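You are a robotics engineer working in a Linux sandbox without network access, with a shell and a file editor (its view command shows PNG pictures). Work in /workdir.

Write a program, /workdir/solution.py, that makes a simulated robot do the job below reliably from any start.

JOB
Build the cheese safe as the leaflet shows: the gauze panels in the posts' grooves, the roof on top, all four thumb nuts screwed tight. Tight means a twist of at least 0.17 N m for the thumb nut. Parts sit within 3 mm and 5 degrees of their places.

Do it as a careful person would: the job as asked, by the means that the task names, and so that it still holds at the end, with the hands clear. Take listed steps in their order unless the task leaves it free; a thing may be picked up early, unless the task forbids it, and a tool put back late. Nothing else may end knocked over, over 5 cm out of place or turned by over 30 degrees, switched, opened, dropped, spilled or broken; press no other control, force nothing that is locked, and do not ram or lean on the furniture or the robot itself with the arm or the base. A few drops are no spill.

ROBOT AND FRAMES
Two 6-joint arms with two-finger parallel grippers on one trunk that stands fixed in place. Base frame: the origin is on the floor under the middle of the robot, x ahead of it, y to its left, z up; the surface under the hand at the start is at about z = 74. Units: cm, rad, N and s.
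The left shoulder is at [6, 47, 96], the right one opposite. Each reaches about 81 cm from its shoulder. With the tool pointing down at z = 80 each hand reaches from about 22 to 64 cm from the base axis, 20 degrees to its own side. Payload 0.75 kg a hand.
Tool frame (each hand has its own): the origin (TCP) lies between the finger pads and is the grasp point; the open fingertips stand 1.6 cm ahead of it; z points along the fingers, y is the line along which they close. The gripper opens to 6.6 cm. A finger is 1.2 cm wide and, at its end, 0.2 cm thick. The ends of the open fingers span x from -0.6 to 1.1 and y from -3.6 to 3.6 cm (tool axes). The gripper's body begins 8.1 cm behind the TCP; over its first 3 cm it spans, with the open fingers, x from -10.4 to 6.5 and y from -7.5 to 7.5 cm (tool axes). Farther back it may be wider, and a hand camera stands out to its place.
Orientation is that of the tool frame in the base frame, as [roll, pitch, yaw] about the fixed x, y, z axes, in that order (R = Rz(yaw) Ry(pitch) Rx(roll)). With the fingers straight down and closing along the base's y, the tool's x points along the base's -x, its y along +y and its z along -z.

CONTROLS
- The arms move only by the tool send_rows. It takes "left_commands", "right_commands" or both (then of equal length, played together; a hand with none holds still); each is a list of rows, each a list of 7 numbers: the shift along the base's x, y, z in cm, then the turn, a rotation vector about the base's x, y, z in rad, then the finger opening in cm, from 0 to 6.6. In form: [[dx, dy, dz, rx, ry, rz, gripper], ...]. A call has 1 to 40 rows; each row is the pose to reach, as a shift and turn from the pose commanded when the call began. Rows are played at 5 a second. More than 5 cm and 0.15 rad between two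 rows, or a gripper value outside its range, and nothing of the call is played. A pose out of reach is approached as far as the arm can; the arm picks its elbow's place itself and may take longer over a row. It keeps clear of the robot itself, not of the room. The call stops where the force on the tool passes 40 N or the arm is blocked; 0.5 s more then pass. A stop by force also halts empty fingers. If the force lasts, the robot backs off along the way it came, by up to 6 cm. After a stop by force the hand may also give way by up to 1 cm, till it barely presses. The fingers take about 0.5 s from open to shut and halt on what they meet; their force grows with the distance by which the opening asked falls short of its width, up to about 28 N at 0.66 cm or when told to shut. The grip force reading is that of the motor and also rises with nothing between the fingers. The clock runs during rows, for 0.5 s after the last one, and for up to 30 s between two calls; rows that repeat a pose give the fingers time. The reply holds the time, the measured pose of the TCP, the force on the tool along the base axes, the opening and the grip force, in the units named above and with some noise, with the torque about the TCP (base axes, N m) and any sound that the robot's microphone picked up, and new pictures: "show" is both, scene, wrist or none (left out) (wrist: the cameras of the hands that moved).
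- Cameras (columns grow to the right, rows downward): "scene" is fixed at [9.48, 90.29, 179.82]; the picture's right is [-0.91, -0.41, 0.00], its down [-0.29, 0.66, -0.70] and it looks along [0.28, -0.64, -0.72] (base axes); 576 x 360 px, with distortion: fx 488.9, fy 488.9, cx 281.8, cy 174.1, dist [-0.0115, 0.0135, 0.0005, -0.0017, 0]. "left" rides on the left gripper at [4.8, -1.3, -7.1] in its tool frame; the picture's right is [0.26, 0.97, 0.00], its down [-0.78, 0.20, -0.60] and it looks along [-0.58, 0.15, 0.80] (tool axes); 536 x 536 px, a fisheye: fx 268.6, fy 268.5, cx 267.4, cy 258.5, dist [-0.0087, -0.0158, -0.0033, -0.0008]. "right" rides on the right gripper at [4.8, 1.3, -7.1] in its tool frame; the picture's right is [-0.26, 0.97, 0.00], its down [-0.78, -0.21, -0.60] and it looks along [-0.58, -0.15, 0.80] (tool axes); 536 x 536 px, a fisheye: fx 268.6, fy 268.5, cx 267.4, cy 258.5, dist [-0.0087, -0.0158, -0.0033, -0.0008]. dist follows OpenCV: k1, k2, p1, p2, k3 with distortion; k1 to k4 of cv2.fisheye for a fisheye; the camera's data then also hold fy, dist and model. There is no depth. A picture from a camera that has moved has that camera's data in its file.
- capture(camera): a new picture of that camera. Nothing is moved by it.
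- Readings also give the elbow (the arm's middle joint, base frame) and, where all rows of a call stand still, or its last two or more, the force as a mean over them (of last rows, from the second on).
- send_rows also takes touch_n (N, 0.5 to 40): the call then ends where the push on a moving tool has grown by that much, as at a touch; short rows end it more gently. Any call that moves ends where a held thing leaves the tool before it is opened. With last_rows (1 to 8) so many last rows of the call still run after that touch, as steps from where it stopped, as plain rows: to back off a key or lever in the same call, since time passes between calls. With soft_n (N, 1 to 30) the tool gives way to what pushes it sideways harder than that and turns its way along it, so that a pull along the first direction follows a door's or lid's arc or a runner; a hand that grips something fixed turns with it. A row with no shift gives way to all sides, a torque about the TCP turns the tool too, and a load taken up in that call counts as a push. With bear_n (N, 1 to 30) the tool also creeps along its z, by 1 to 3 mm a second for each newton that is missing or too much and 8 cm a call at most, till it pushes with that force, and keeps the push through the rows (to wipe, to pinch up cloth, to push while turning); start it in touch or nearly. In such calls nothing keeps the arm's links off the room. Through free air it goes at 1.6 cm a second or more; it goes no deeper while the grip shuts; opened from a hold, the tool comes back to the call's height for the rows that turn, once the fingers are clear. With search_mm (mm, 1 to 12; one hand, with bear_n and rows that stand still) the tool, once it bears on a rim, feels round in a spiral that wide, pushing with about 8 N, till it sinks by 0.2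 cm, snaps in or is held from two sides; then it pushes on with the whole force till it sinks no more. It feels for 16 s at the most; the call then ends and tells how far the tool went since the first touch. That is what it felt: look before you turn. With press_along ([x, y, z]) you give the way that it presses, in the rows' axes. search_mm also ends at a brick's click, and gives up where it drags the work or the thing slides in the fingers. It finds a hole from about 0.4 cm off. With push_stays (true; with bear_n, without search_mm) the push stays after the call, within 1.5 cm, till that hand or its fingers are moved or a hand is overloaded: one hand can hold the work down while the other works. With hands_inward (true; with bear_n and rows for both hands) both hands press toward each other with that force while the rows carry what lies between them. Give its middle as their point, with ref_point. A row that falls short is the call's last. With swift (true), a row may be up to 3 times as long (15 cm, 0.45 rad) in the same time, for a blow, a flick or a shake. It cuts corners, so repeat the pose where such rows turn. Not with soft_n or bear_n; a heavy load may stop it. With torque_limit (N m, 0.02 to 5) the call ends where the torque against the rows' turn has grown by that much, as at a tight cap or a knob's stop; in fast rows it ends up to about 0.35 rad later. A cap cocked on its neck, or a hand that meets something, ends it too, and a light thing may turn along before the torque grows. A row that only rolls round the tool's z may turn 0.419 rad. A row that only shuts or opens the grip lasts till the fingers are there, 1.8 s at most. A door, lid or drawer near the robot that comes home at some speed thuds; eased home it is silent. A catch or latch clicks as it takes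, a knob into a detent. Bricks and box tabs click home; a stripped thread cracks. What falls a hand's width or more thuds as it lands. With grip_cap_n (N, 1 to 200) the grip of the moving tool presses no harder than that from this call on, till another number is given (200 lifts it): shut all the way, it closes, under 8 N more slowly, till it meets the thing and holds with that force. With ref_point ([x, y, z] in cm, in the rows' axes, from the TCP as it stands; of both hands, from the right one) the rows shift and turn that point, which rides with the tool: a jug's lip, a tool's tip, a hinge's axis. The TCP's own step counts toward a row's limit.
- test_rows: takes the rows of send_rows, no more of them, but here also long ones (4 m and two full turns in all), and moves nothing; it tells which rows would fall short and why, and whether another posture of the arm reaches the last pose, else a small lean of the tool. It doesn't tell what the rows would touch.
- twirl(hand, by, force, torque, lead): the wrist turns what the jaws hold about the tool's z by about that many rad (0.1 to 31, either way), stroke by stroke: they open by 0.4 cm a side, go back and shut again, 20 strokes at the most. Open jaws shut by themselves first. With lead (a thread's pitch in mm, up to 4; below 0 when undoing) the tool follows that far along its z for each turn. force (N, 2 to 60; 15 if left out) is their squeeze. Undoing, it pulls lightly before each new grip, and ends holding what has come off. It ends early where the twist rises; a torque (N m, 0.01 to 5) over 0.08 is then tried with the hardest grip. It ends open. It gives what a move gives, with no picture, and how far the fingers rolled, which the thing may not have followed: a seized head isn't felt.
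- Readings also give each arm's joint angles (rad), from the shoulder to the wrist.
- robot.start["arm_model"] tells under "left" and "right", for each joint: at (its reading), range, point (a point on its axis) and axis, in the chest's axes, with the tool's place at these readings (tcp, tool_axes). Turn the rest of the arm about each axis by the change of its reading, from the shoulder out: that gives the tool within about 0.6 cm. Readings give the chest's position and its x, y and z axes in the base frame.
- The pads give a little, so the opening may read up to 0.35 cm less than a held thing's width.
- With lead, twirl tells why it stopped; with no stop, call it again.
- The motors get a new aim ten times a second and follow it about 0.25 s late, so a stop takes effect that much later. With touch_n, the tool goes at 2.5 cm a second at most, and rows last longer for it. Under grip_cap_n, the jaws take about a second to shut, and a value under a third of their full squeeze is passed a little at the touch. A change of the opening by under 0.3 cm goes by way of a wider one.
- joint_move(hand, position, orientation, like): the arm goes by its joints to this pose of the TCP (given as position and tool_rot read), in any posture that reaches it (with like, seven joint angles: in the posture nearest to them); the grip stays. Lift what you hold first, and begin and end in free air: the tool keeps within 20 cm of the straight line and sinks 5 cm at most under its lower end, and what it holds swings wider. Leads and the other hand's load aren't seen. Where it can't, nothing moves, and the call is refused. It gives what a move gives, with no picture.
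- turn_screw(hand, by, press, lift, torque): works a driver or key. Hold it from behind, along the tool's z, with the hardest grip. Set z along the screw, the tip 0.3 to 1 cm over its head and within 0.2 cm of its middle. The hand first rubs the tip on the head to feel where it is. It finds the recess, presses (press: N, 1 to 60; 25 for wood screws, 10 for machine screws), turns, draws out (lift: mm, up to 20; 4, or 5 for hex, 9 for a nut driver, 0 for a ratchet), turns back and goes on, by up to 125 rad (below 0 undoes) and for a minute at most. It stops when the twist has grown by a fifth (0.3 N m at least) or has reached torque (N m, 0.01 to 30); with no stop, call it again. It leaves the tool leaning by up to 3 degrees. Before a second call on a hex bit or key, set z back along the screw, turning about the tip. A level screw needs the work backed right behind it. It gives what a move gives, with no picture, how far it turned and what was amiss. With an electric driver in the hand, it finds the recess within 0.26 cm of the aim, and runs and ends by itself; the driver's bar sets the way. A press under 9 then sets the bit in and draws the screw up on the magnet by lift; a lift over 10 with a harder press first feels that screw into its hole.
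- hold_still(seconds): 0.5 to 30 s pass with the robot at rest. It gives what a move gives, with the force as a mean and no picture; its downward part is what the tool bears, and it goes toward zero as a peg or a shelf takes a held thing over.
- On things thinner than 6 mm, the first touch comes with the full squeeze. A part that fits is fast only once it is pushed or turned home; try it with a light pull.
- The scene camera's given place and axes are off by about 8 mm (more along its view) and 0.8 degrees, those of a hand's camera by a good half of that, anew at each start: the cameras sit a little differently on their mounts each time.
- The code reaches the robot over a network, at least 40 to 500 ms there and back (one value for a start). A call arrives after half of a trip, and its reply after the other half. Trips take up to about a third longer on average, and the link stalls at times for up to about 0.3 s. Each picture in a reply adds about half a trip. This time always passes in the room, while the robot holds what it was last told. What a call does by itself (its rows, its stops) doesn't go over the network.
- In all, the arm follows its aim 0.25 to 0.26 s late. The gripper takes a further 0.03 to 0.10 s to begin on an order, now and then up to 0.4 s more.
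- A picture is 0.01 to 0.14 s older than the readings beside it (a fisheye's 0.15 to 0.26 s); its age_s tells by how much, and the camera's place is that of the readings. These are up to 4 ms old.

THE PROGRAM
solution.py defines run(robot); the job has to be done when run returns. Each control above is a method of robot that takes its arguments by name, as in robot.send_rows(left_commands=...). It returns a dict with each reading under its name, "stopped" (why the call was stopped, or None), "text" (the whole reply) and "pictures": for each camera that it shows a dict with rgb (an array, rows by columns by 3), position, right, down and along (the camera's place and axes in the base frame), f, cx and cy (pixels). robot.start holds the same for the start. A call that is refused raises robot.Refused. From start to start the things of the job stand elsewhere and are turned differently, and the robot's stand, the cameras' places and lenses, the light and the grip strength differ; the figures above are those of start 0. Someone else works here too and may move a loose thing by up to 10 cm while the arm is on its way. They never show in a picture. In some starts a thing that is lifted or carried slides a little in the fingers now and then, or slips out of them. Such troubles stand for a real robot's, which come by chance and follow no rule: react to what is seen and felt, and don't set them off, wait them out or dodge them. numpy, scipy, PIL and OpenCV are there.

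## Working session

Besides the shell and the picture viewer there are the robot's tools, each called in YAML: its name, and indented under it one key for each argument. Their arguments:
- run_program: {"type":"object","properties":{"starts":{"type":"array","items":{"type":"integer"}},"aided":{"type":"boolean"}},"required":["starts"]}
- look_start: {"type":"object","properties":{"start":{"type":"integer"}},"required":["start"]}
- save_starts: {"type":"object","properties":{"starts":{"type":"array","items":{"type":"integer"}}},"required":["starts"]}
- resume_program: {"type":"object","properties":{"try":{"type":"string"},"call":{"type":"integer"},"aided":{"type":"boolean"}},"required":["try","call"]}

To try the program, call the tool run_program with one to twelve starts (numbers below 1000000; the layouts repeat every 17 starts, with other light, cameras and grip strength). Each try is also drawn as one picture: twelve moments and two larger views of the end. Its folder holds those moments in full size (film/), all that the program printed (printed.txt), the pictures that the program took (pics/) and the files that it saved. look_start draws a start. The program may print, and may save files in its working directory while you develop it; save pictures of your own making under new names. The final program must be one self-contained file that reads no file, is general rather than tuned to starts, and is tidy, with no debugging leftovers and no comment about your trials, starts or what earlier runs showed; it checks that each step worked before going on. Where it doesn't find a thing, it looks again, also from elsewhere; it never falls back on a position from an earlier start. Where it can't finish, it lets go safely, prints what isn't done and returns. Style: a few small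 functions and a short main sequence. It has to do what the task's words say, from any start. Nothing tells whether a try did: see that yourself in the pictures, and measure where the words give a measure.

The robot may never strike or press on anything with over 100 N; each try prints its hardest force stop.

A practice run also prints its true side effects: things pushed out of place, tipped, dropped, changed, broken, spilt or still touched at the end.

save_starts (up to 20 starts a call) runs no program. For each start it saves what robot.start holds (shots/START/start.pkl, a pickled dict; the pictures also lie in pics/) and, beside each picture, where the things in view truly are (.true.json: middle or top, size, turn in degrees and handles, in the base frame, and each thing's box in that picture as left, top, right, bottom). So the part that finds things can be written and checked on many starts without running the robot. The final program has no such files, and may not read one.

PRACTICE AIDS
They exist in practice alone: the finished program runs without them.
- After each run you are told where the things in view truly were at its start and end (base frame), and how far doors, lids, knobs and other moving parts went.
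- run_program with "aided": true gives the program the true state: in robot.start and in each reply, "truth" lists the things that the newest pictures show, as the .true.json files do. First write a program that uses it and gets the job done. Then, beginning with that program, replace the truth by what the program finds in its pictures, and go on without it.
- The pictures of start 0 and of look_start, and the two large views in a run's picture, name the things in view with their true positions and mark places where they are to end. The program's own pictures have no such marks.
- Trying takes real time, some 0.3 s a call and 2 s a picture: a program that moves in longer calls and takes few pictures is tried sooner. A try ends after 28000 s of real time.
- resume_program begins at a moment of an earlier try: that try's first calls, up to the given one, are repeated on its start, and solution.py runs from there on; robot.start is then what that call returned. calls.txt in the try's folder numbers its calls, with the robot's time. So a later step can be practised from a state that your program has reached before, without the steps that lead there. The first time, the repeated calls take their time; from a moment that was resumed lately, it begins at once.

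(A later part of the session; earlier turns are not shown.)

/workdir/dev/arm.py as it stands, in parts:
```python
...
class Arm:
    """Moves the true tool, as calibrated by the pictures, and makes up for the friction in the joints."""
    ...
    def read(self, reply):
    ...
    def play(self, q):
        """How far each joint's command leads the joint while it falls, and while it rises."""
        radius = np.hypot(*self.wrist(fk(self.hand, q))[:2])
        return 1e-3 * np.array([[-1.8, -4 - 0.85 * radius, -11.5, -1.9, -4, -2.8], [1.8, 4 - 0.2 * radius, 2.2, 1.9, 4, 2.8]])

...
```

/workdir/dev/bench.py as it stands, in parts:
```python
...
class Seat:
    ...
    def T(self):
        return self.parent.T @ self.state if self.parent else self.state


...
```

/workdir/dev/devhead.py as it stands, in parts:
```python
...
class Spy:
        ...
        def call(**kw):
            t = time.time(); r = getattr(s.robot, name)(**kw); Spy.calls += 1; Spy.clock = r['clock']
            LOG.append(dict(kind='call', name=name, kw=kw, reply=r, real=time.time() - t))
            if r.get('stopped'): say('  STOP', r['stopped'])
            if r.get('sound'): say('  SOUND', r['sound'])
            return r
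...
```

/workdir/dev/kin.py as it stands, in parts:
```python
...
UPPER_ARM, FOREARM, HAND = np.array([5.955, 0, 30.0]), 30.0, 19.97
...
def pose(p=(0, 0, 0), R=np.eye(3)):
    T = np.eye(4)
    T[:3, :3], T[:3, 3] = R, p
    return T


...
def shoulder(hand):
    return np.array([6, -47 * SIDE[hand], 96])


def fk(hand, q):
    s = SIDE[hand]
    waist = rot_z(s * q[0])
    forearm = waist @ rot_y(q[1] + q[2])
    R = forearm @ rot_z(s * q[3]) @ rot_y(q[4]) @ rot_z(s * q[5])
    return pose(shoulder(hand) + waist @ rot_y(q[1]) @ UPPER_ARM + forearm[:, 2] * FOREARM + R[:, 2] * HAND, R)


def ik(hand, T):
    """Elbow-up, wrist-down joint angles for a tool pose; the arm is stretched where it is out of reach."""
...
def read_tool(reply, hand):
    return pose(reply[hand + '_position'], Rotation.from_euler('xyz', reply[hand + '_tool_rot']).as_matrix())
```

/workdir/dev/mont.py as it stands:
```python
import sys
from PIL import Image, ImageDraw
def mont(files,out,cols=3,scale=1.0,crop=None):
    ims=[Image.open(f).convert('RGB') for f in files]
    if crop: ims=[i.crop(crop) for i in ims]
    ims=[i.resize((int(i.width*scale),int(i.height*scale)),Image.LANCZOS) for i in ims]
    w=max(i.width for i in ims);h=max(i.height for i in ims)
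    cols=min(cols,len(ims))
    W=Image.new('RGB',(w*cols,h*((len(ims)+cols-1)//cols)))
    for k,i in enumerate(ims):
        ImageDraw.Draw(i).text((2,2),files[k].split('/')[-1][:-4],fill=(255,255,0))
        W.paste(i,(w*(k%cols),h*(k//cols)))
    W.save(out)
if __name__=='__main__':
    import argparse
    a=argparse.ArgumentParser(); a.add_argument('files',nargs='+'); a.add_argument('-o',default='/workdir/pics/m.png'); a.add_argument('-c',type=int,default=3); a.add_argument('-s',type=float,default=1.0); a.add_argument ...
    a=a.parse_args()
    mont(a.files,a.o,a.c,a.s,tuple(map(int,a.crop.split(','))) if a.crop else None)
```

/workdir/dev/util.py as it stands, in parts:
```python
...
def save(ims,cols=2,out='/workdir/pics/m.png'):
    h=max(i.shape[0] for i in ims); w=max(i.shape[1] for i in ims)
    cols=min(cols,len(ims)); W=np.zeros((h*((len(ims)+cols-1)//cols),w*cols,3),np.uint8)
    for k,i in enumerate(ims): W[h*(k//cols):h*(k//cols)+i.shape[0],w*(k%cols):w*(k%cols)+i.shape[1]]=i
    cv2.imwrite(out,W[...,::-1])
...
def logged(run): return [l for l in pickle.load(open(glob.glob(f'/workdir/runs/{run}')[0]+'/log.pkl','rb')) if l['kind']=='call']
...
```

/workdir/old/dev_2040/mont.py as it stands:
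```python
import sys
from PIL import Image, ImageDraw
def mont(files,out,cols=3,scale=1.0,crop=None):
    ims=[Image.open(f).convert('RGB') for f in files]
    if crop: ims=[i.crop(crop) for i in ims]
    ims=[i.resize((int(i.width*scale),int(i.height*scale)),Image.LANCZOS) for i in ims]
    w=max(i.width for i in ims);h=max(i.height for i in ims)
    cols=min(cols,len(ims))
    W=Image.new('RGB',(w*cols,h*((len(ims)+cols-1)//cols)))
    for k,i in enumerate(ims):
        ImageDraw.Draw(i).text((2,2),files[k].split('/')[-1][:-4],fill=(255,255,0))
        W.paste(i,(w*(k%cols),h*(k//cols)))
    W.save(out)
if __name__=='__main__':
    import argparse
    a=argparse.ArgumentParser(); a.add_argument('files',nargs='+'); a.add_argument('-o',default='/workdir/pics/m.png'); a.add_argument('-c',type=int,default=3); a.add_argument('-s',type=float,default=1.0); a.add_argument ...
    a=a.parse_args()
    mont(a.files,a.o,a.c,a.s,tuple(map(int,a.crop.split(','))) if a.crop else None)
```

View /workdir/pics/m.png

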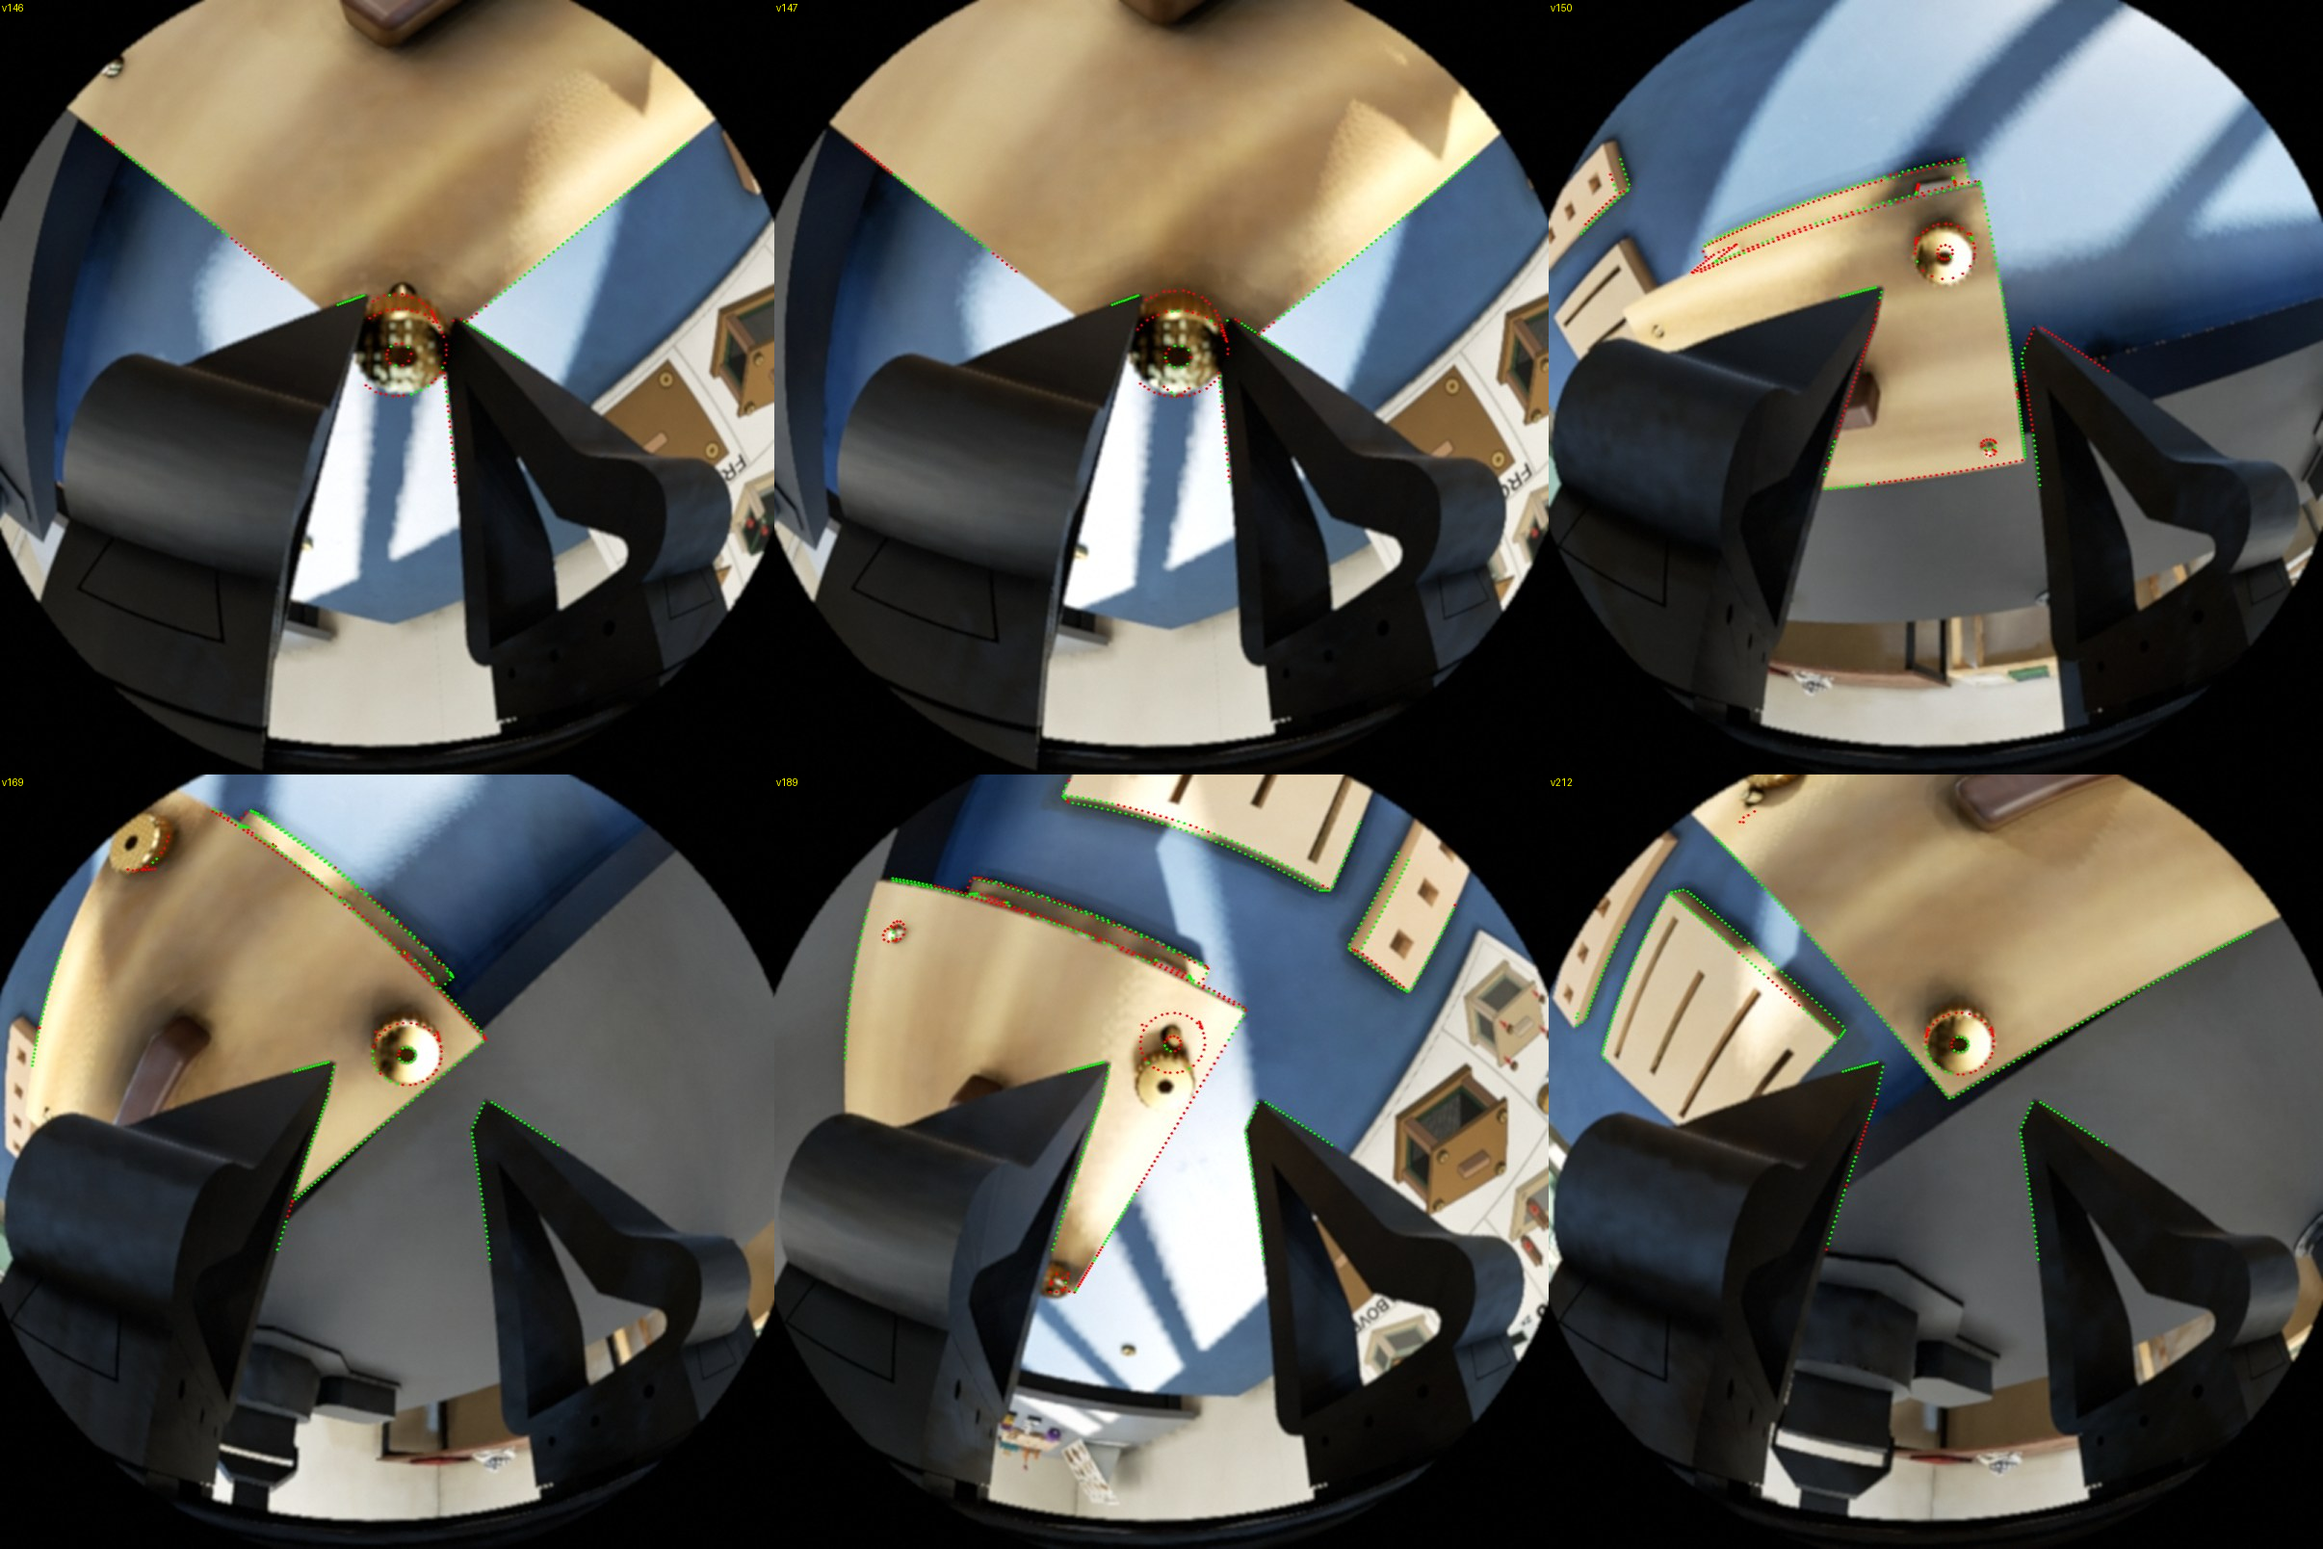

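```bash
cd /workdir; cat > dev/t18.py <<'E'
exec(open('/workdir/dev/util.py').read())
C=logged(sys.argv[1]); h=sys.argv[2]; a,b=int(sys.argv[3]),int(sys.argv[4])
A=read_tool(C[0]['reply'],h); prev=ik(h,A); off=None
for i,c in enumerate(C):
    r=c['reply']; q=ik(h,read_tool(r,h)); rows=c['kw'].get(h+'_commands')
    if i==0: A=fk(h,q+np.mean(Arm.play(type('A',(),dict(hand=h,wrist=lambda s,T:T[:3,3]-HAND*T[:3,2]-shoulder(h)))(),q),0))
    if rows and i>0:
        rows=np.array(rows); P=[pose(A[:3,3]+x[:3],Rotation.from_rotvec(x[3:6]).as_matrix()@A[:3,:3]) for x in rows]
        Q=np.array([ik(h,T) for T in [A]+P]); A=P[-1]
        f=lambda v:' '.join('%5.0f'%x if abs(x)>99 else '%5.1f'%x for x in 1e3*v)
        if a<=i+1<=b: print('%3d n%2d'%(i+1,len(rows)),'dcmd',f(Q[-1]-Q[0]),'| dq',f(q-prev),'| lead',f(Q[-1]-q))
    prev=q
E
python3 dev/t18.py '019*' left 55 114
```

```text
 55 n19 dcmd  -652  -269   385   6.6 -95.4 -2106 | dq  -638  -292   364 -11.6 -83.5 -2080 | lead  -9.4  -9.4   3.2  12.7   2.6 -19.7
 56 n 7 dcmd   9.0   155  77.2   2.8  -230  -0.4 | dq   4.0   154  78.4   6.1  -229  -4.5 | lead  -4.5  -8.2   2.0   9.3   1.6 -15.5
 57 n 2 dcmd   0.0   0.0   0.0   0.0   0.0   0.0 | dq   0.7   2.3  -0.4  -1.8   0.9   3.1 | lead  -5.1 -10.4   2.3  11.1   0.7 -18.7
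 58 n 6 dcmd   0.1  -112 -52.6   0.1   138   1.2 | dq  -3.2 -93.3 -36.2   8.6   126 -14.6 | lead  -1.8 -28.9 -14.0   2.6  12.8  -2.9
 59 n23 dcmd   735   732 -1322  -0.8   618  2198 | dq   729   715 -1337   6.8   630  2195 | lead   4.5 -11.2   1.6  -5.0   1.2   1.0
 60 n10 dcmd  -9.8  15.1  57.0  18.7 -70.4 -12.5 | dq  -8.4   8.6  51.2  18.9 -64.8 -12.8 | lead   3.1  -4.8   7.4  -5.2  -4.4   1.4
 61 n 9 dcmd  26.7 -79.4 -18.8 -58.3  24.0  39.9 | dq  22.7 -40.4  -8.5 -53.8  18.5  35.6 | lead   7.2 -43.8  -2.8  -9.6   1.1   5.7
 62 n10 dcmd   2.3  54.5  61.1  -7.2 -76.6   6.5 | dq   5.6  13.6  56.0 -14.8 -75.6  12.7 | lead   3.8  -2.9   2.2  -2.0   0.1  -0.6
 63 n10 dcmd  39.2 -88.2   1.5 -90.6   9.0  48.9 | dq  35.6 -45.8   3.5 -78.6  10.4  39.7 | lead   7.4 -45.3   0.2 -14.0  -1.3   8.6
 64 n10 dcmd   4.3  53.8  62.3 -13.6 -80.1  15.4 | dq   7.0  13.2  65.3 -24.3 -87.3  23.5 | lead   4.7  -4.7  -2.8  -3.2   5.9   0.6
 65 n11 dcmd  57.9 -95.1  28.2  -141 -12.1  93.8 | dq  56.4 -57.6  27.2  -131  -9.1  90.4 | lead   6.2 -42.2  -1.8 -13.0   2.9   4.0
 66 n10 dcmd   3.1  58.7  55.6 -19.0 -73.1  27.3 | dq   4.1  16.8  52.5 -28.1 -72.2  29.2 | lead   5.3  -0.3   1.3  -3.9   2.1   2.1
 67 n10 dcmd  35.9 -76.1  -2.8 -91.0  26.4  53.0 | dq  34.8 -33.9   0.5 -83.5  24.7  46.4 | lead   6.4 -42.6  -2.0 -11.4   3.7   8.7
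 68 n10 dcmd   6.1  58.9  58.2 -29.8 -73.7  44.3 | dq   7.6  26.0  55.2 -30.5 -68.7  50.3 | lead   4.9  -9.7   0.9 -10.6  -1.3   2.7
 69 n12 dcmd  -3.9   131   123 -68.6  -228   132 | dq   0.8   125   119 -76.5  -228   131 | lead   0.2  -3.5   4.4  -2.7  -0.8   3.3
 70 n 2 dcmd   0.0   0.0   0.0   0.0   0.0   0.0 | dq  -1.3   5.2   5.1   6.6  -6.4  -0.9 | lead   1.6  -8.7  -0.7  -9.3   5.6   4.3
 71 n 8 dcmd   0.0  -130 -77.7  53.2   148 -90.7 | dq  -0.7 -97.2 -59.9  53.7   139 -93.0 | lead   2.3 -41.7 -18.5  -9.7  14.1   6.6
 72 n20 dcmd  -984  -527   803   454  -119 -2647 | dq  -977  -555   780   440  -107 -2632 | lead  -4.2 -13.4   4.0   3.8   1.7  -9.0
 73 n 7 dcmd   8.3   136  69.5  -3.0  -205  11.6 | dq   8.6   134  69.5 -12.6  -205  21.3 | lead  -4.4 -11.2   4.0  13.4   1.1 -18.7
 74 n 2 dcmd   0.0   0.0   0.0   0.0   0.0   0.0 | dq   0.4  -0.2   1.3  -0.2  -1.2  -1.4 | lead  -4.8 -11.0   2.7  13.5   2.3 -17.3
 75 n 6 dcmd   0.0  -103 -46.0  -1.2   116   0.4 | dq  -0.1 -81.3 -31.1   5.3   112  -8.8 | lead  -4.7 -32.3 -12.2   6.9   5.8  -8.1
 76 n17 dcmd   597   480  -994   1.1   543   485 | dq   590   458 -1008   6.6   556   477 | lead   2.3 -10.3   2.0   1.4  -7.2  -0.8
 77 n10 dcmd   0.2  21.3  52.1  -2.8 -73.6   1.6 | dq   2.3  22.4  53.1  -7.2 -77.6   3.5 | lead   0.2 -11.3   1.1   5.8  -3.3  -2.8
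 78 n12 dcmd   8.3   117   139 -21.5  -255  21.7 | dq   7.7   112   131 -17.1  -246  20.5 | lead   0.9  -6.0   9.9   1.4 -12.7  -1.6
 79 n 2 dcmd   0.0   0.0   0.0   0.0   0.0   0.0 | dq   0.5   8.4   2.7  -1.2  -4.7   1.0 | lead   0.4 -14.5   7.2   2.6  -8.0  -2.5
 80 n 8 dcmd   0.0  -120 -92.2   3.4   170  -7.0 | dq   0.2 -89.4 -70.5   1.6   157 -10.0 | lead   0.2 -45.3 -14.6   4.3   4.9   0.5
 81 n15 dcmd  -803  -273   569   237  -266  -816 | dq  -797  -308   554   232  -268  -803 | lead  -5.8  -9.7   0.6   9.3   6.1 -12.0
 82 n 7 dcmd   5.6   104  58.0  26.8  -160 -49.6 | dq   1.7   105  53.0  20.8  -152 -42.8 | lead  -1.9 -10.3   5.6  15.3  -2.2 -18.9
 83 n 2 dcmd   0.0   0.0   0.0   0.0   0.0   0.0 | dq  -0.8   0.3   1.7   7.4  -1.2 -14.0 | lead  -1.1 -10.6   4.0   7.8  -1.0  -4.8
 84 n 6 dcmd  -0.0 -89.8 -42.1 -18.8  94.5  25.3 | dq   1.3 -60.9 -28.1 -21.2  87.8  30.6 | lead  -2.5 -39.5 -10.0  10.2   5.8 -10.1
 85 n18 dcmd   995 -99.0  -200  -121   195   986 | dq   991  -129  -212  -116   202   979 | lead   1.7  -9.2   1.7   5.1  -1.9  -3.3
 86 n10 dcmd  11.7  30.8  47.2 -22.0 -72.6  18.0 | dq  13.3  25.5  44.6 -23.4 -70.2  23.6 | lead   0.2  -3.9   4.3   6.5  -4.3  -8.8
 87 n10 dcmd  28.5  16.8  -138 -66.5   196  65.2 | dq  24.4  20.6  -115 -59.5   182  52.6 | lead   4.2  -7.7 -18.1  -0.5  10.0   3.8
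 88 n10 dcmd   1.9  35.0  56.1  -2.2 -79.7  -4.6 | dq   1.9  32.0  32.5  -1.0 -65.0   2.3 | lead   4.2  -4.6   5.4  -1.7  -4.8  -3.1
 89 n 9 dcmd  17.2   7.4  -113 -30.5   152  34.4 | dq  18.8  10.9 -92.0 -31.5   142  32.6 | lead   2.6  -8.1 -15.6  -0.7   4.6  -1.2
 90 n10 dcmd   4.4  37.5  50.1  -7.6 -67.4   7.4 | dq   5.5  31.9  32.0 -12.0 -62.0  11.1 | lead   1.5  -2.6   2.6   3.7  -0.7  -4.9
 91 n10 dcmd  17.0  11.8  -116 -29.9   157  23.0 | dq  15.2  17.4 -95.8 -26.2   150  15.3 | lead   3.3  -8.1 -17.6  -0.1   6.0   2.8
 92 n10 dcmd   1.7  34.1  55.0  -4.3 -73.7   7.8 | dq   1.0  28.3  32.8  -1.2 -62.8  11.7 | lead   4.0  -2.3   4.6  -3.1  -4.9  -1.1
 93 n 9 dcmd  10.6   5.0  -104 -18.6   139   8.5 | dq  11.1  14.9 -88.9 -20.8   131   3.6 | lead   3.5 -12.3 -11.0  -0.9   2.8   3.8
 94 n10 dcmd   3.0  34.1  53.4  -5.7 -68.5   9.0 | dq   1.8  27.1  34.0  -6.2 -58.7  11.2 | lead   4.7  -5.3   8.5  -0.4  -7.1   1.6
 95 n 9 dcmd   9.0   0.6 -96.5 -15.1   127   2.5 | dq   9.5   4.4 -75.3 -13.9   116   0.9 | lead   4.1  -9.1 -12.7  -1.7   3.7   3.2
 96 n10 dcmd   3.4  34.1  53.1  -6.2 -66.3  11.7 | dq   3.8  29.1  35.1  -5.8 -58.1  13.3 | lead   3.8  -4.1   5.4  -2.1  -4.4   1.6
 97 n 9 dcmd   8.6   5.5  -102 -15.0   132  -0.9 | dq   7.9  11.9 -84.3 -13.6   125  -1.7 | lead   4.5 -10.5 -12.0  -3.5   2.5   2.5
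 98 n10 dcmd   2.2  28.8  59.7  -4.1 -72.2  10.9 | dq   3.5  21.7  44.4  -7.8 -66.1  15.2 | lead   3.2  -3.4   3.3   0.2  -3.5  -1.8
 99 n 9 dcmd   7.7   4.8 -97.9 -14.4   126  -2.4 | dq   7.1  13.7 -84.2 -12.0   121  -1.7 | lead   3.8 -12.3 -10.4  -2.2   1.5  -2.5
100 n10 dcmd   2.4  30.2  56.9  -4.0 -70.2  12.1 | dq   4.5  29.1  41.3  -5.1 -64.0   7.9 | lead   1.7 -11.2   5.1  -1.2  -4.6   1.7
101 n13 dcmd  -3.6   129   130  -4.8  -257  36.6 | dq   0.7   127   130  -6.5  -259  37.7 | lead  -2.6  -9.2   4.9   0.5  -3.1   0.6
102 n 2 dcmd   0.0   0.0   0.0   0.0   0.0   0.0 | dq  -0.2   4.8   1.2   0.4  -1.2   1.6 | lead  -2.4 -14.0   3.8   0.2  -2.0  -1.0
103 n 8 dcmd   0.1  -128 -85.5   6.4   167 -26.9 | dq  -2.5 -95.5 -73.2   3.9   163 -26.0 | lead   0.2 -46.1  -8.5   2.8   1.2  -1.9
104 n15 dcmd  -984  -356   623   144  -508  -903 | dq  -978  -392   611   137  -508  -897 | lead  -5.7 -10.3   2.8   9.6   1.1  -7.9
105 n 7 dcmd  -1.3   119  59.6  -5.3  -175  -7.7 | dq  -3.4   120  58.0  -2.1  -172  -8.4 | lead  -3.6 -10.7   4.4   6.4  -2.0  -7.3
106 n 2 dcmd   0.0   0.0   0.0   0.0   0.0   0.0 | dq  -0.4   0.9  -0.5   0.8   1.4  -0.9 | lead  -3.2 -11.7   4.9   5.6  -3.4  -6.3
107 n 6 dcmd   0.0 -94.4 -45.1   4.8   108  -5.2 | dq  -0.3 -70.3 -26.0   2.4  92.9  -3.5 | lead  -2.9 -35.8 -14.2   8.1  11.7  -8.0
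108 n22 dcmd   630  12.6  -355  -6.9   372  2094 | dq   621 -17.9  -368   6.9   382  2081 | lead   7.0  -5.3  -1.0  -5.7   2.0   4.9
109 n10 dcmd  -7.0  24.5  60.8   7.2 -87.6 -12.0 | dq  -3.8  21.9  55.3   3.6 -83.5  -9.1 | lead   3.8  -2.7   4.5  -2.1  -2.1   2.0
110 n11 dcmd  55.7  -107  11.9  -102 -11.6  94.3 | dq  51.6 -75.7  14.9 -95.6 -12.7  90.4 | lead   7.9 -34.2   1.5  -8.4  -1.0   5.9
111 n10 dcmd   5.7  55.8  60.3 -12.7 -91.3  18.9 | dq   7.7  29.4  59.8 -13.6 -90.9  19.9 | lead   5.9  -7.7   2.0  -7.5  -1.4   4.9
112 n12 dcmd  -0.0   170   142 -33.6  -311  51.0 | dq   0.1   162   136 -27.2  -305  40.4 | lead   5.8   0.6   8.4 -14.0  -7.7  15.5
113 n 2 dcmd   0.0   0.0   0.0   0.0   0.0   0.0 | dq   0.6   9.9   4.4  -2.4  -8.3   3.6 | lead   5.2  -9.3   4.0 -11.6   0.6  11.9
114 n 8 dcmd   0.0  -150 -96.1  27.1   209 -39.1 | dq   0.1  -125 -79.4  20.8   205 -34.4 | lead   5.2 -34.1 -12.7  -5.4   3.9   7.2
```

```bash
cd /workdir; cat > dev/raw.py <<'E'
# raw pictures of calls: raw.py run x0 y0 x1 y1 scale cols call...
exec(open('/workdir/dev/util.py').read())
C=logged(sys.argv[1]); x0,y0,x1,y1=map(int,sys.argv[2:6]); s=float(sys.argv[6]); ims=[]
for k in sys.argv[8:]:
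    for h,p in C[int(k)-1]['reply']['pictures'].items():
        im=cv2.resize(np.ascontiguousarray(p['rgb'][y0:y1,x0:x1,:3]),None,fx=s,fy=s,interpolation=cv2.INTER_CUBIC)
        cv2.putText(im,k,(4,16),0,.6,(255,255,0),2); ims.append(im)
save(ims,int(sys.argv[7]))
E
R=runs/019_start26; python3 dev/mont.py $R/v059.jpg $R/v064.jpg $R/v085.jpg $R/v092.jpg -c 2
```

```text
(no output)
```

View /workdir/pics/m.png

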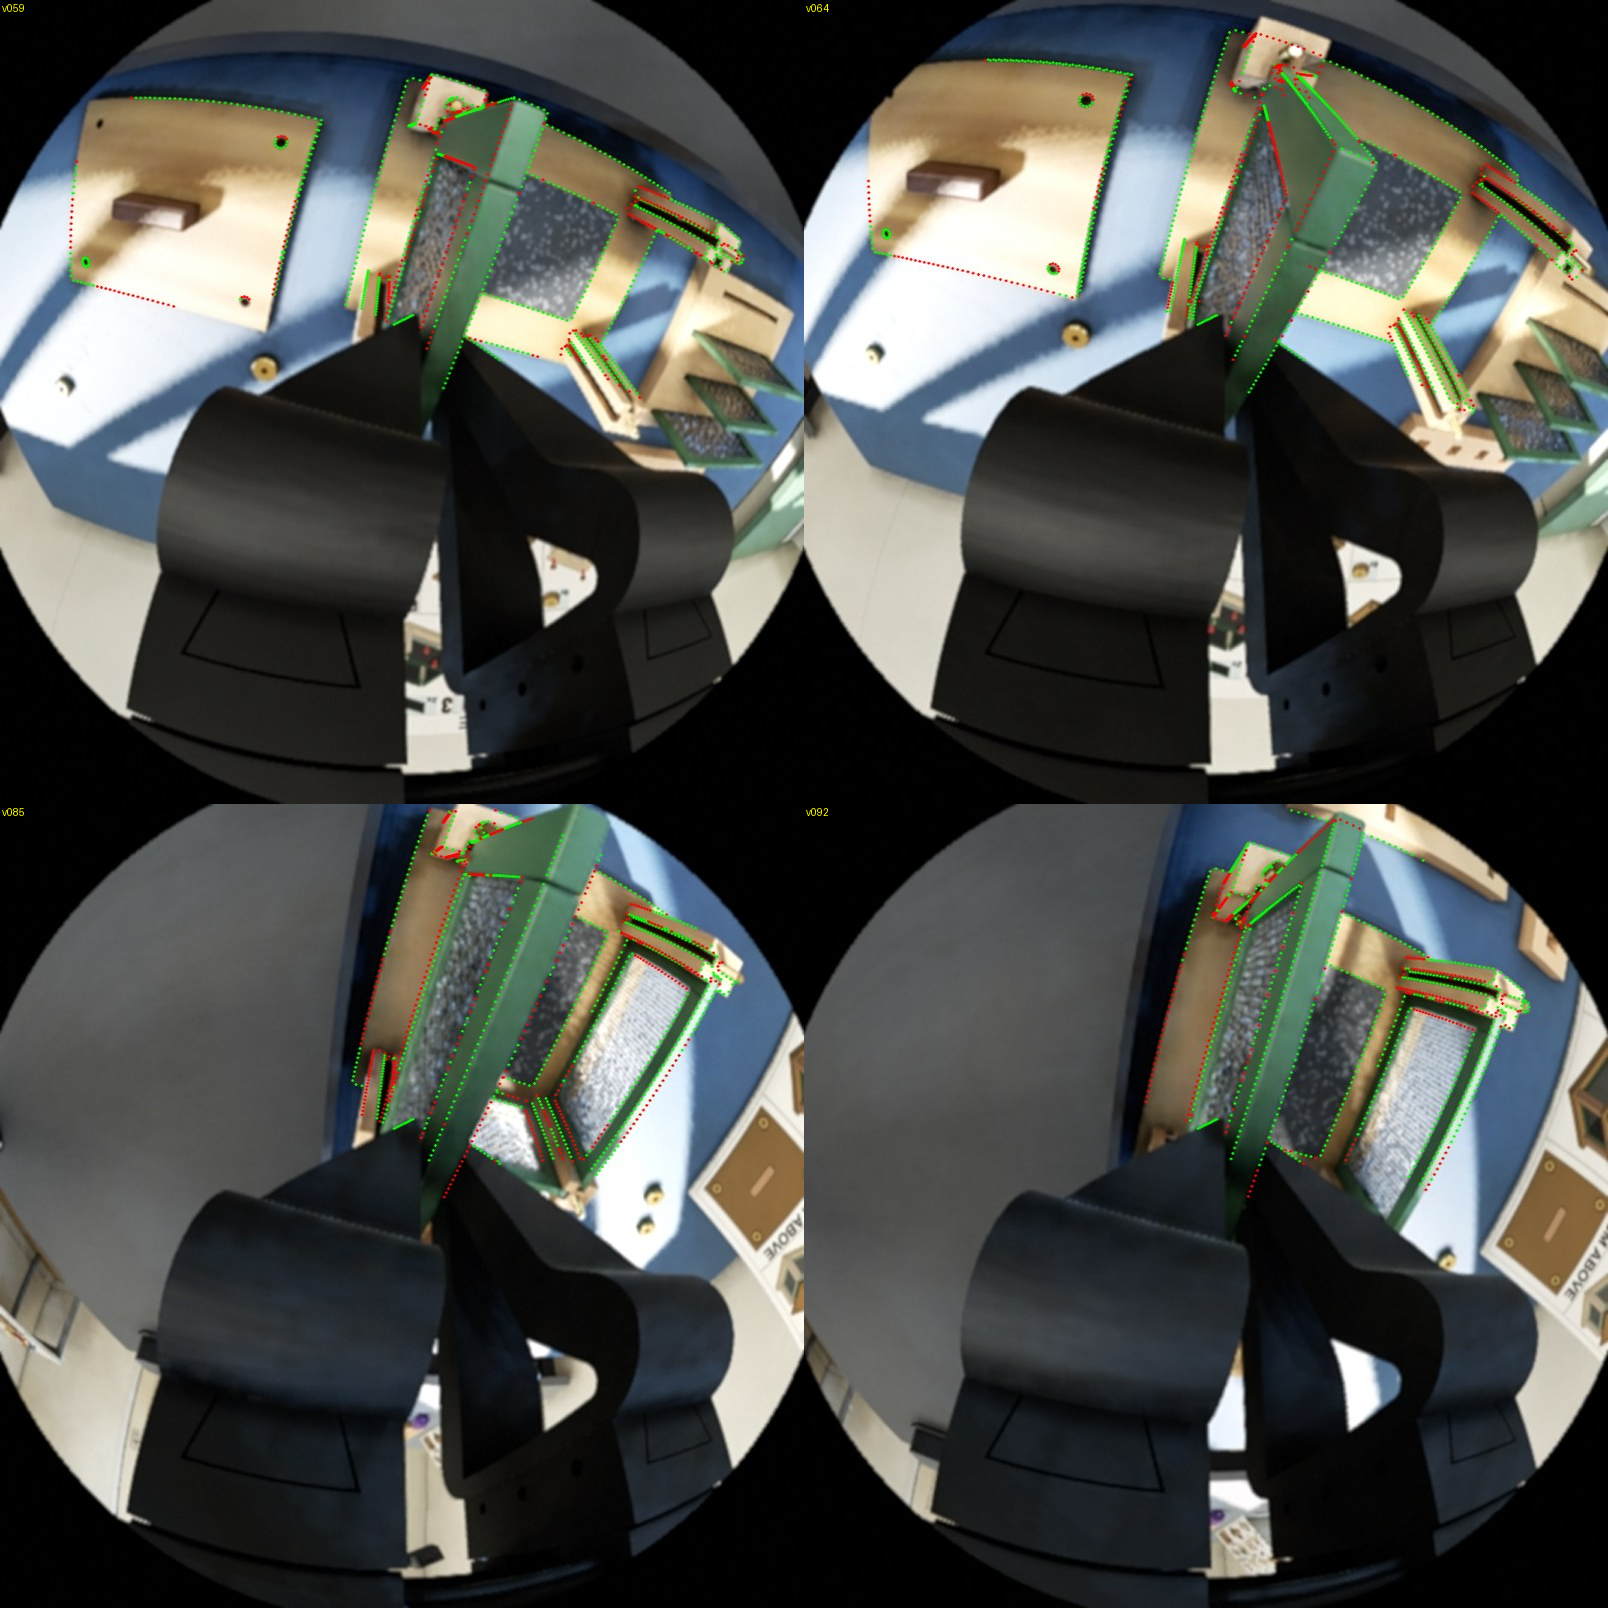

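```bash
cd /workdir; python3 - <<'E'
exec(open('/workdir/dev/util.py').read())
C=logged('019*')
print(C[58]['reply']['truth'])
for k in (59,60,61,62,63,64,65,66,67,68,85,86,87,88,89,90,91,92,99,100,108,109,110,111):
    t=C[k-1]['reply']['truth']; t=t['things'] if isinstance(t,dict) else t
    print(k,[ (x['name'][:6],x['centre'],x['yaw']) for x in t if 'post' in x['name'] and 'holder' not in x['name'] or 'gauze' in x['name'] and x['centre'][2]>83])
E
```

```text
[{'name': 'cheese safe base', 'centre': [28.2, 12.0, 75.0], 'size': [21.4, 17.4, 2.0], 'yaw': -95.0, 'tilt': 0, 'foot_top_z': [74.0, 76.0]}, {'name': 'corner post', 'centre': [34.0, 2.9, 81.0], 'size': [2.4, 2.4, 12.7], 'yaw': 86.0, 'tilt': 0, 'foot_top_z': [74.7, 87.4]}, {'name': 'corner post', 'centre': [35.3, 19.9, 81.0], 'size': [2.4, 2.4, 12.7], 'yaw': 176.0, 'tilt': 0, 'foot_top_z': [74.7, 87.4]}, {'name': 'corner post', 'centre': [22.4, 20.9, 81.0], 'size': [2.4, 2.4, 12.7], 'yaw': -95.0, 'tilt': 0, 'foot_top_z': [74.7, 87.4]}, {'name': 'corner post', 'centre': [21.0, 4.0, 81.0], 'size': [2.4, 2.4, 12.7], 'yaw': -5.0, 'tilt': 0, 'foot_top_z': [74.7, 87.4]}, {'name': 'short gauze panel', 'centre': [27.5, 3.5, 92.1], 'size': [11.7, 0.6, 9.7], 'yaw': -4.0, 'tilt': 0, 'foot_top_z': [87.3, 97.0]}, {'name': 'long gauze panel', 'centre': [30.7, 39.8, 79.3], 'size': [15.7, 0.6, 9.7], 'yaw': -88.0, 'tilt': 0, 'foot_top_z': [74.5, 84.2]}, {'name': 'short gauze panel', 'centre': [35.5, 40.0, 79.3], 'size': [11.7, 0.6, 9.7], 'yaw': -88.0, 'tilt': 0, 'foot_top_z': [74.5, 84.2]}, {'name': 'long gauze panel', 'centre': [40.3, 40.1, 79.3], 'size': [15.7, 0.6, 9.7], 'yaw': -88.0, 'tilt': 0, 'foot_top_z': [74.5, 84.2]}, {'name': 'cheese safe roof', 'centre': [29.5, -15.1, 75.9], 'size': [21.4, 17.4, 3.8], 'yaw': -98.0, 'tilt':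 0, 'foot_top_z': [74.0, 77.8]}, {'name': 'thumb nut', 'centre': [56.0, -10.3, 74.6], 'size': [2.5, 2.5, 1.2], 'yaw': -16.0, 'tilt': 0, 'foot_top_z': [74.0, 75.2]}, {'name': 'thumb nut', 'centre': [50.7, -33.1, 74.6], 'size': [2.5, 2.5, 1.2], 'yaw': 157.0, 'tilt': 0, 'foot_top_z': [74.0, 75.2]}, {'name': 'thumb nut', 'centre': [53.2, -5.0, 74.6], 'size': [2.5, 2.5, 1.2], 'yaw': 65.0, 'tilt': 0, 'foot_top_z': [74.0, 75.2]}, {'name': 'thumb nut', 'centre': [43.5, -5.9, 74.6], 'size': [2.5, 2.5, 1.2], 'yaw': 90.0, 'tilt': 0, 'foot_top_z': [74.0, 75.2]}, {'name': 'panel holder', 'centre': [33.1, 39.9, 75.1], 'size': [18.4, 18.4, 2.2], 'yaw': -88.0, 'tilt': 0, 'foot_top_z': [74.0, 76.2]}, {'name': 'leaflet', 'centre': [67.7, 17.6, 87.3], 'size': [42.0, 19.3, 26.5], 'yaw': -89.0, 'tilt': 0, 'foot_top_z': [74.0, 100.5]}]
59 [('corner', [34.0, 2.9, 81.0], 86.0), ('corner', [35.3, 19.9, 81.0], 176.0), ('corner', [22.4, 20.9, 81.0], -95.0), ('corner', [21.0, 4.0, 81.0], -5.0), ('short ', [27.5, 3.5, 92.1], -4.0)]
60 [('corner', [34.0, 2.9, 81.0], 86.0), ('corner', [35.3, 19.9, 81.0], 176.0), ('corner', [22.4, 20.9, 81.0], -95.0), ('corner', [20.8, 4.0, 81.1], -5.0), ('short ', [27.2, 3.5, 90.2], -4.0)]
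61 [('corner', [34.0, 2.9, 81.0], 86.0), ('corner', [35.3, 19.9, 81.0], 176.0), ('corner', [22.4, 20.9, 81.0], -95.0), ('corner', [21.0, 4.0, 81.0], -5.0), ('short ', [27.3, 3.5, 92.4], -4.0)]
62 [('corner', [34.0, 2.9, 81.0], 86.0), ('corner', [35.3, 19.9, 81.0], 176.0), ('corner', [22.4, 20.9, 81.0], -95.0), ('corner', [20.7, 4.0, 81.1], -5.0), ('short ', [27.2, 3.4, 90.1], -4.0)]
63 [('corner', [34.0, 2.9, 81.0], 86.0), ('corner', [35.3, 19.9, 81.0], 176.0), ('corner', [22.4, 20.9, 81.0], -95.0), ('corner', [21.0, 4.0, 81.0], -5.0), ('short ', [27.3, 3.5, 92.4], -4.0)]
64 [('corner', [34.0, 2.9, 81.0], 86.0), ('corner', [35.3, 19.9, 81.0], 176.0), ('corner', [22.4, 20.9, 81.0], -95.0), ('corner', [20.6, 4.0, 81.1], -5.0), ('short ', [27.1, 3.5, 89.9], -4.0)]
65 [('corner', [34.0, 2.9, 81.0], 86.0), ('corner', [35.3, 19.9, 81.0], 176.0), ('corner', [22.4, 20.9, 81.0], -95.0), ('corner', [21.0, 4.0, 81.0], -4.0), ('short ', [27.2, 3.5, 92.4], -4.0)]
66 [('corner', [34.0, 2.9, 81.0], 86.0), ('corner', [35.3, 19.9, 81.0], 176.0), ('corner', [22.4, 20.9, 81.0], -95.0), ('corner', [20.8, 3.9, 81.1], -4.0), ('short ', [27.2, 3.4, 90.2], -5.0)]
67 [('corner', [34.0, 2.9, 81.0], 86.0), ('corner', [35.3, 19.9, 81.0], 176.0), ('corner', [22.4, 20.9, 81.0], -95.0), ('corner', [21.0, 4.0, 81.0], -4.0), ('short ', [27.3, 3.5, 92.3], -5.0)]
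68 [('corner', [34.0, 3.0, 81.1], 86.0), ('corner', [35.3, 19.9, 81.0], 176.0), ('corner', [22.4, 20.9, 81.0], -95.0), ('corner', [20.9, 4.0, 81.1], -4.0), ('short ', [27.3, 3.5, 89.7], -4.0)]
85 [('corner', [34.0, 2.9, 81.0], 85.0), ('corner', [35.3, 19.9, 81.0], 176.0), ('corner', [22.4, 20.9, 81.0], -95.0), ('corner', [21.0, 4.0, 81.0], -5.0), ('long g', [21.7, 12.5, 92.2], -94.0)]
86 [('corner', [34.0, 2.5, 81.1], 85.0), ('corner', [35.3, 19.9, 81.0], 176.0), ('corner', [22.4, 20.9, 81.0], -94.0), ('corner', [20.9, 3.4, 81.1], -5.0), ('long g', [21.7, 12.2, 90.1], -94.0)]
87 [('corner', [34.0, 3.0, 81.0], 86.0), ('corner', [35.3, 19.9, 81.0], 176.0), ('corner', [22.4, 20.9, 81.0], -94.0), ('corner', [21.0, 4.0, 81.0], -4.0), ('long g', [21.7, 12.8, 92.4], -94.0)]
88 [('corner', [34.0, 2.8, 81.1], 85.0), ('corner', [35.3, 19.9, 81.0], 176.0), ('corner', [22.4, 20.9, 81.1], -94.0), ('corner', [21.0, 3.7, 81.1], -5.0), ('long g', [21.8, 12.3, 90.3], -94.0)]
89 [('corner', [34.0, 3.0, 81.0], 85.0), ('corner', [35.3, 19.9, 81.0], 176.0), ('corner', [22.4, 20.9, 81.0], -94.0), ('corner', [21.0, 4.0, 81.0], -4.0), ('long g', [21.6, 12.7, 92.4], -94.0)]
90 [('corner', [34.0, 2.8, 81.1], 85.0), ('corner', [35.3, 19.9, 81.1], 176.0), ('corner', [22.4, 20.9, 81.1], -94.0), ('corner', [21.0, 3.7, 81.1], -4.0), ('long g', [21.8, 12.2, 90.3], -94.0)]
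91 [('corner', [34.0, 3.0, 81.0], 85.0), ('corner', [35.3, 19.9, 81.0], 176.0), ('corner', [22.4, 20.9, 81.0], -94.0), ('corner', [21.0, 4.0, 81.0], -4.0), ('long g', [21.6, 12.7, 92.5], -94.0)]
92 [('corner', [34.0, 2.8, 81.1], 85.0), ('corner', [35.3, 19.9, 81.0], 176.0), ('corner', [22.4, 20.9, 81.0], -94.0), ('corner', [21.0, 3.7, 81.1], -4.0), ('long g', [21.7, 12.2, 90.4], -94.0)]
99 [('corner', [34.0, 3.0, 81.0], 85.0), ('corner', [35.3, 19.9, 81.0], 176.0), ('corner', [22.4, 20.9, 81.0], -94.0), ('corner', [21.0, 4.0, 81.0], -5.0), ('long g', [21.6, 12.5, 92.6], -94.0)]
100 [('corner', [34.0, 3.0, 81.0], 85.0), ('corner', [35.3, 19.9, 81.0], 176.0), ('corner', [22.4, 20.9, 81.1], -94.0), ('corner', [21.0, 4.0, 81.1], -5.0), ('long g', [21.6, 12.5, 90.2], -94.0)]
108 [('corner', [34.0, 3.0, 81.0], 85.0), ('corner', [35.3, 19.9, 81.0], 176.0), ('corner', [22.4, 20.9, 81.0], -94.0), ('corner', [21.0, 4.0, 81.0], -6.0), ('short ', [28.7, 20.4, 92.3], -4.0)]
109 [('corner', [34.0, 3.0, 81.1], 85.0), ('corner', [35.3, 19.9, 81.0], 176.0), ('corner', [21.9, 20.9, 81.1], -94.0), ('corner', [20.7, 4.0, 81.1], -5.0), ('short ', [28.4, 20.4, 90.0], -5.0)]
110 [('corner', [34.0, 3.0, 81.0], 85.0), ('corner', [35.3, 19.9, 81.0], 176.0), ('corner', [22.3, 20.9, 81.0], -95.0), ('corner', [21.0, 4.0, 81.0], -5.0), ('short ', [28.7, 20.4, 92.3], -4.0)]
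111 [('corner', [34.0, 3.0, 81.0], 85.0), ('corner', [35.3, 19.9, 81.0], 176.0), ('corner', [22.3, 20.9, 81.1], -95.0), ('corner', [21.0, 4.0, 81.0], -5.0), ('short ', [28.7, 20.4, 89.7], -4.0)]
```

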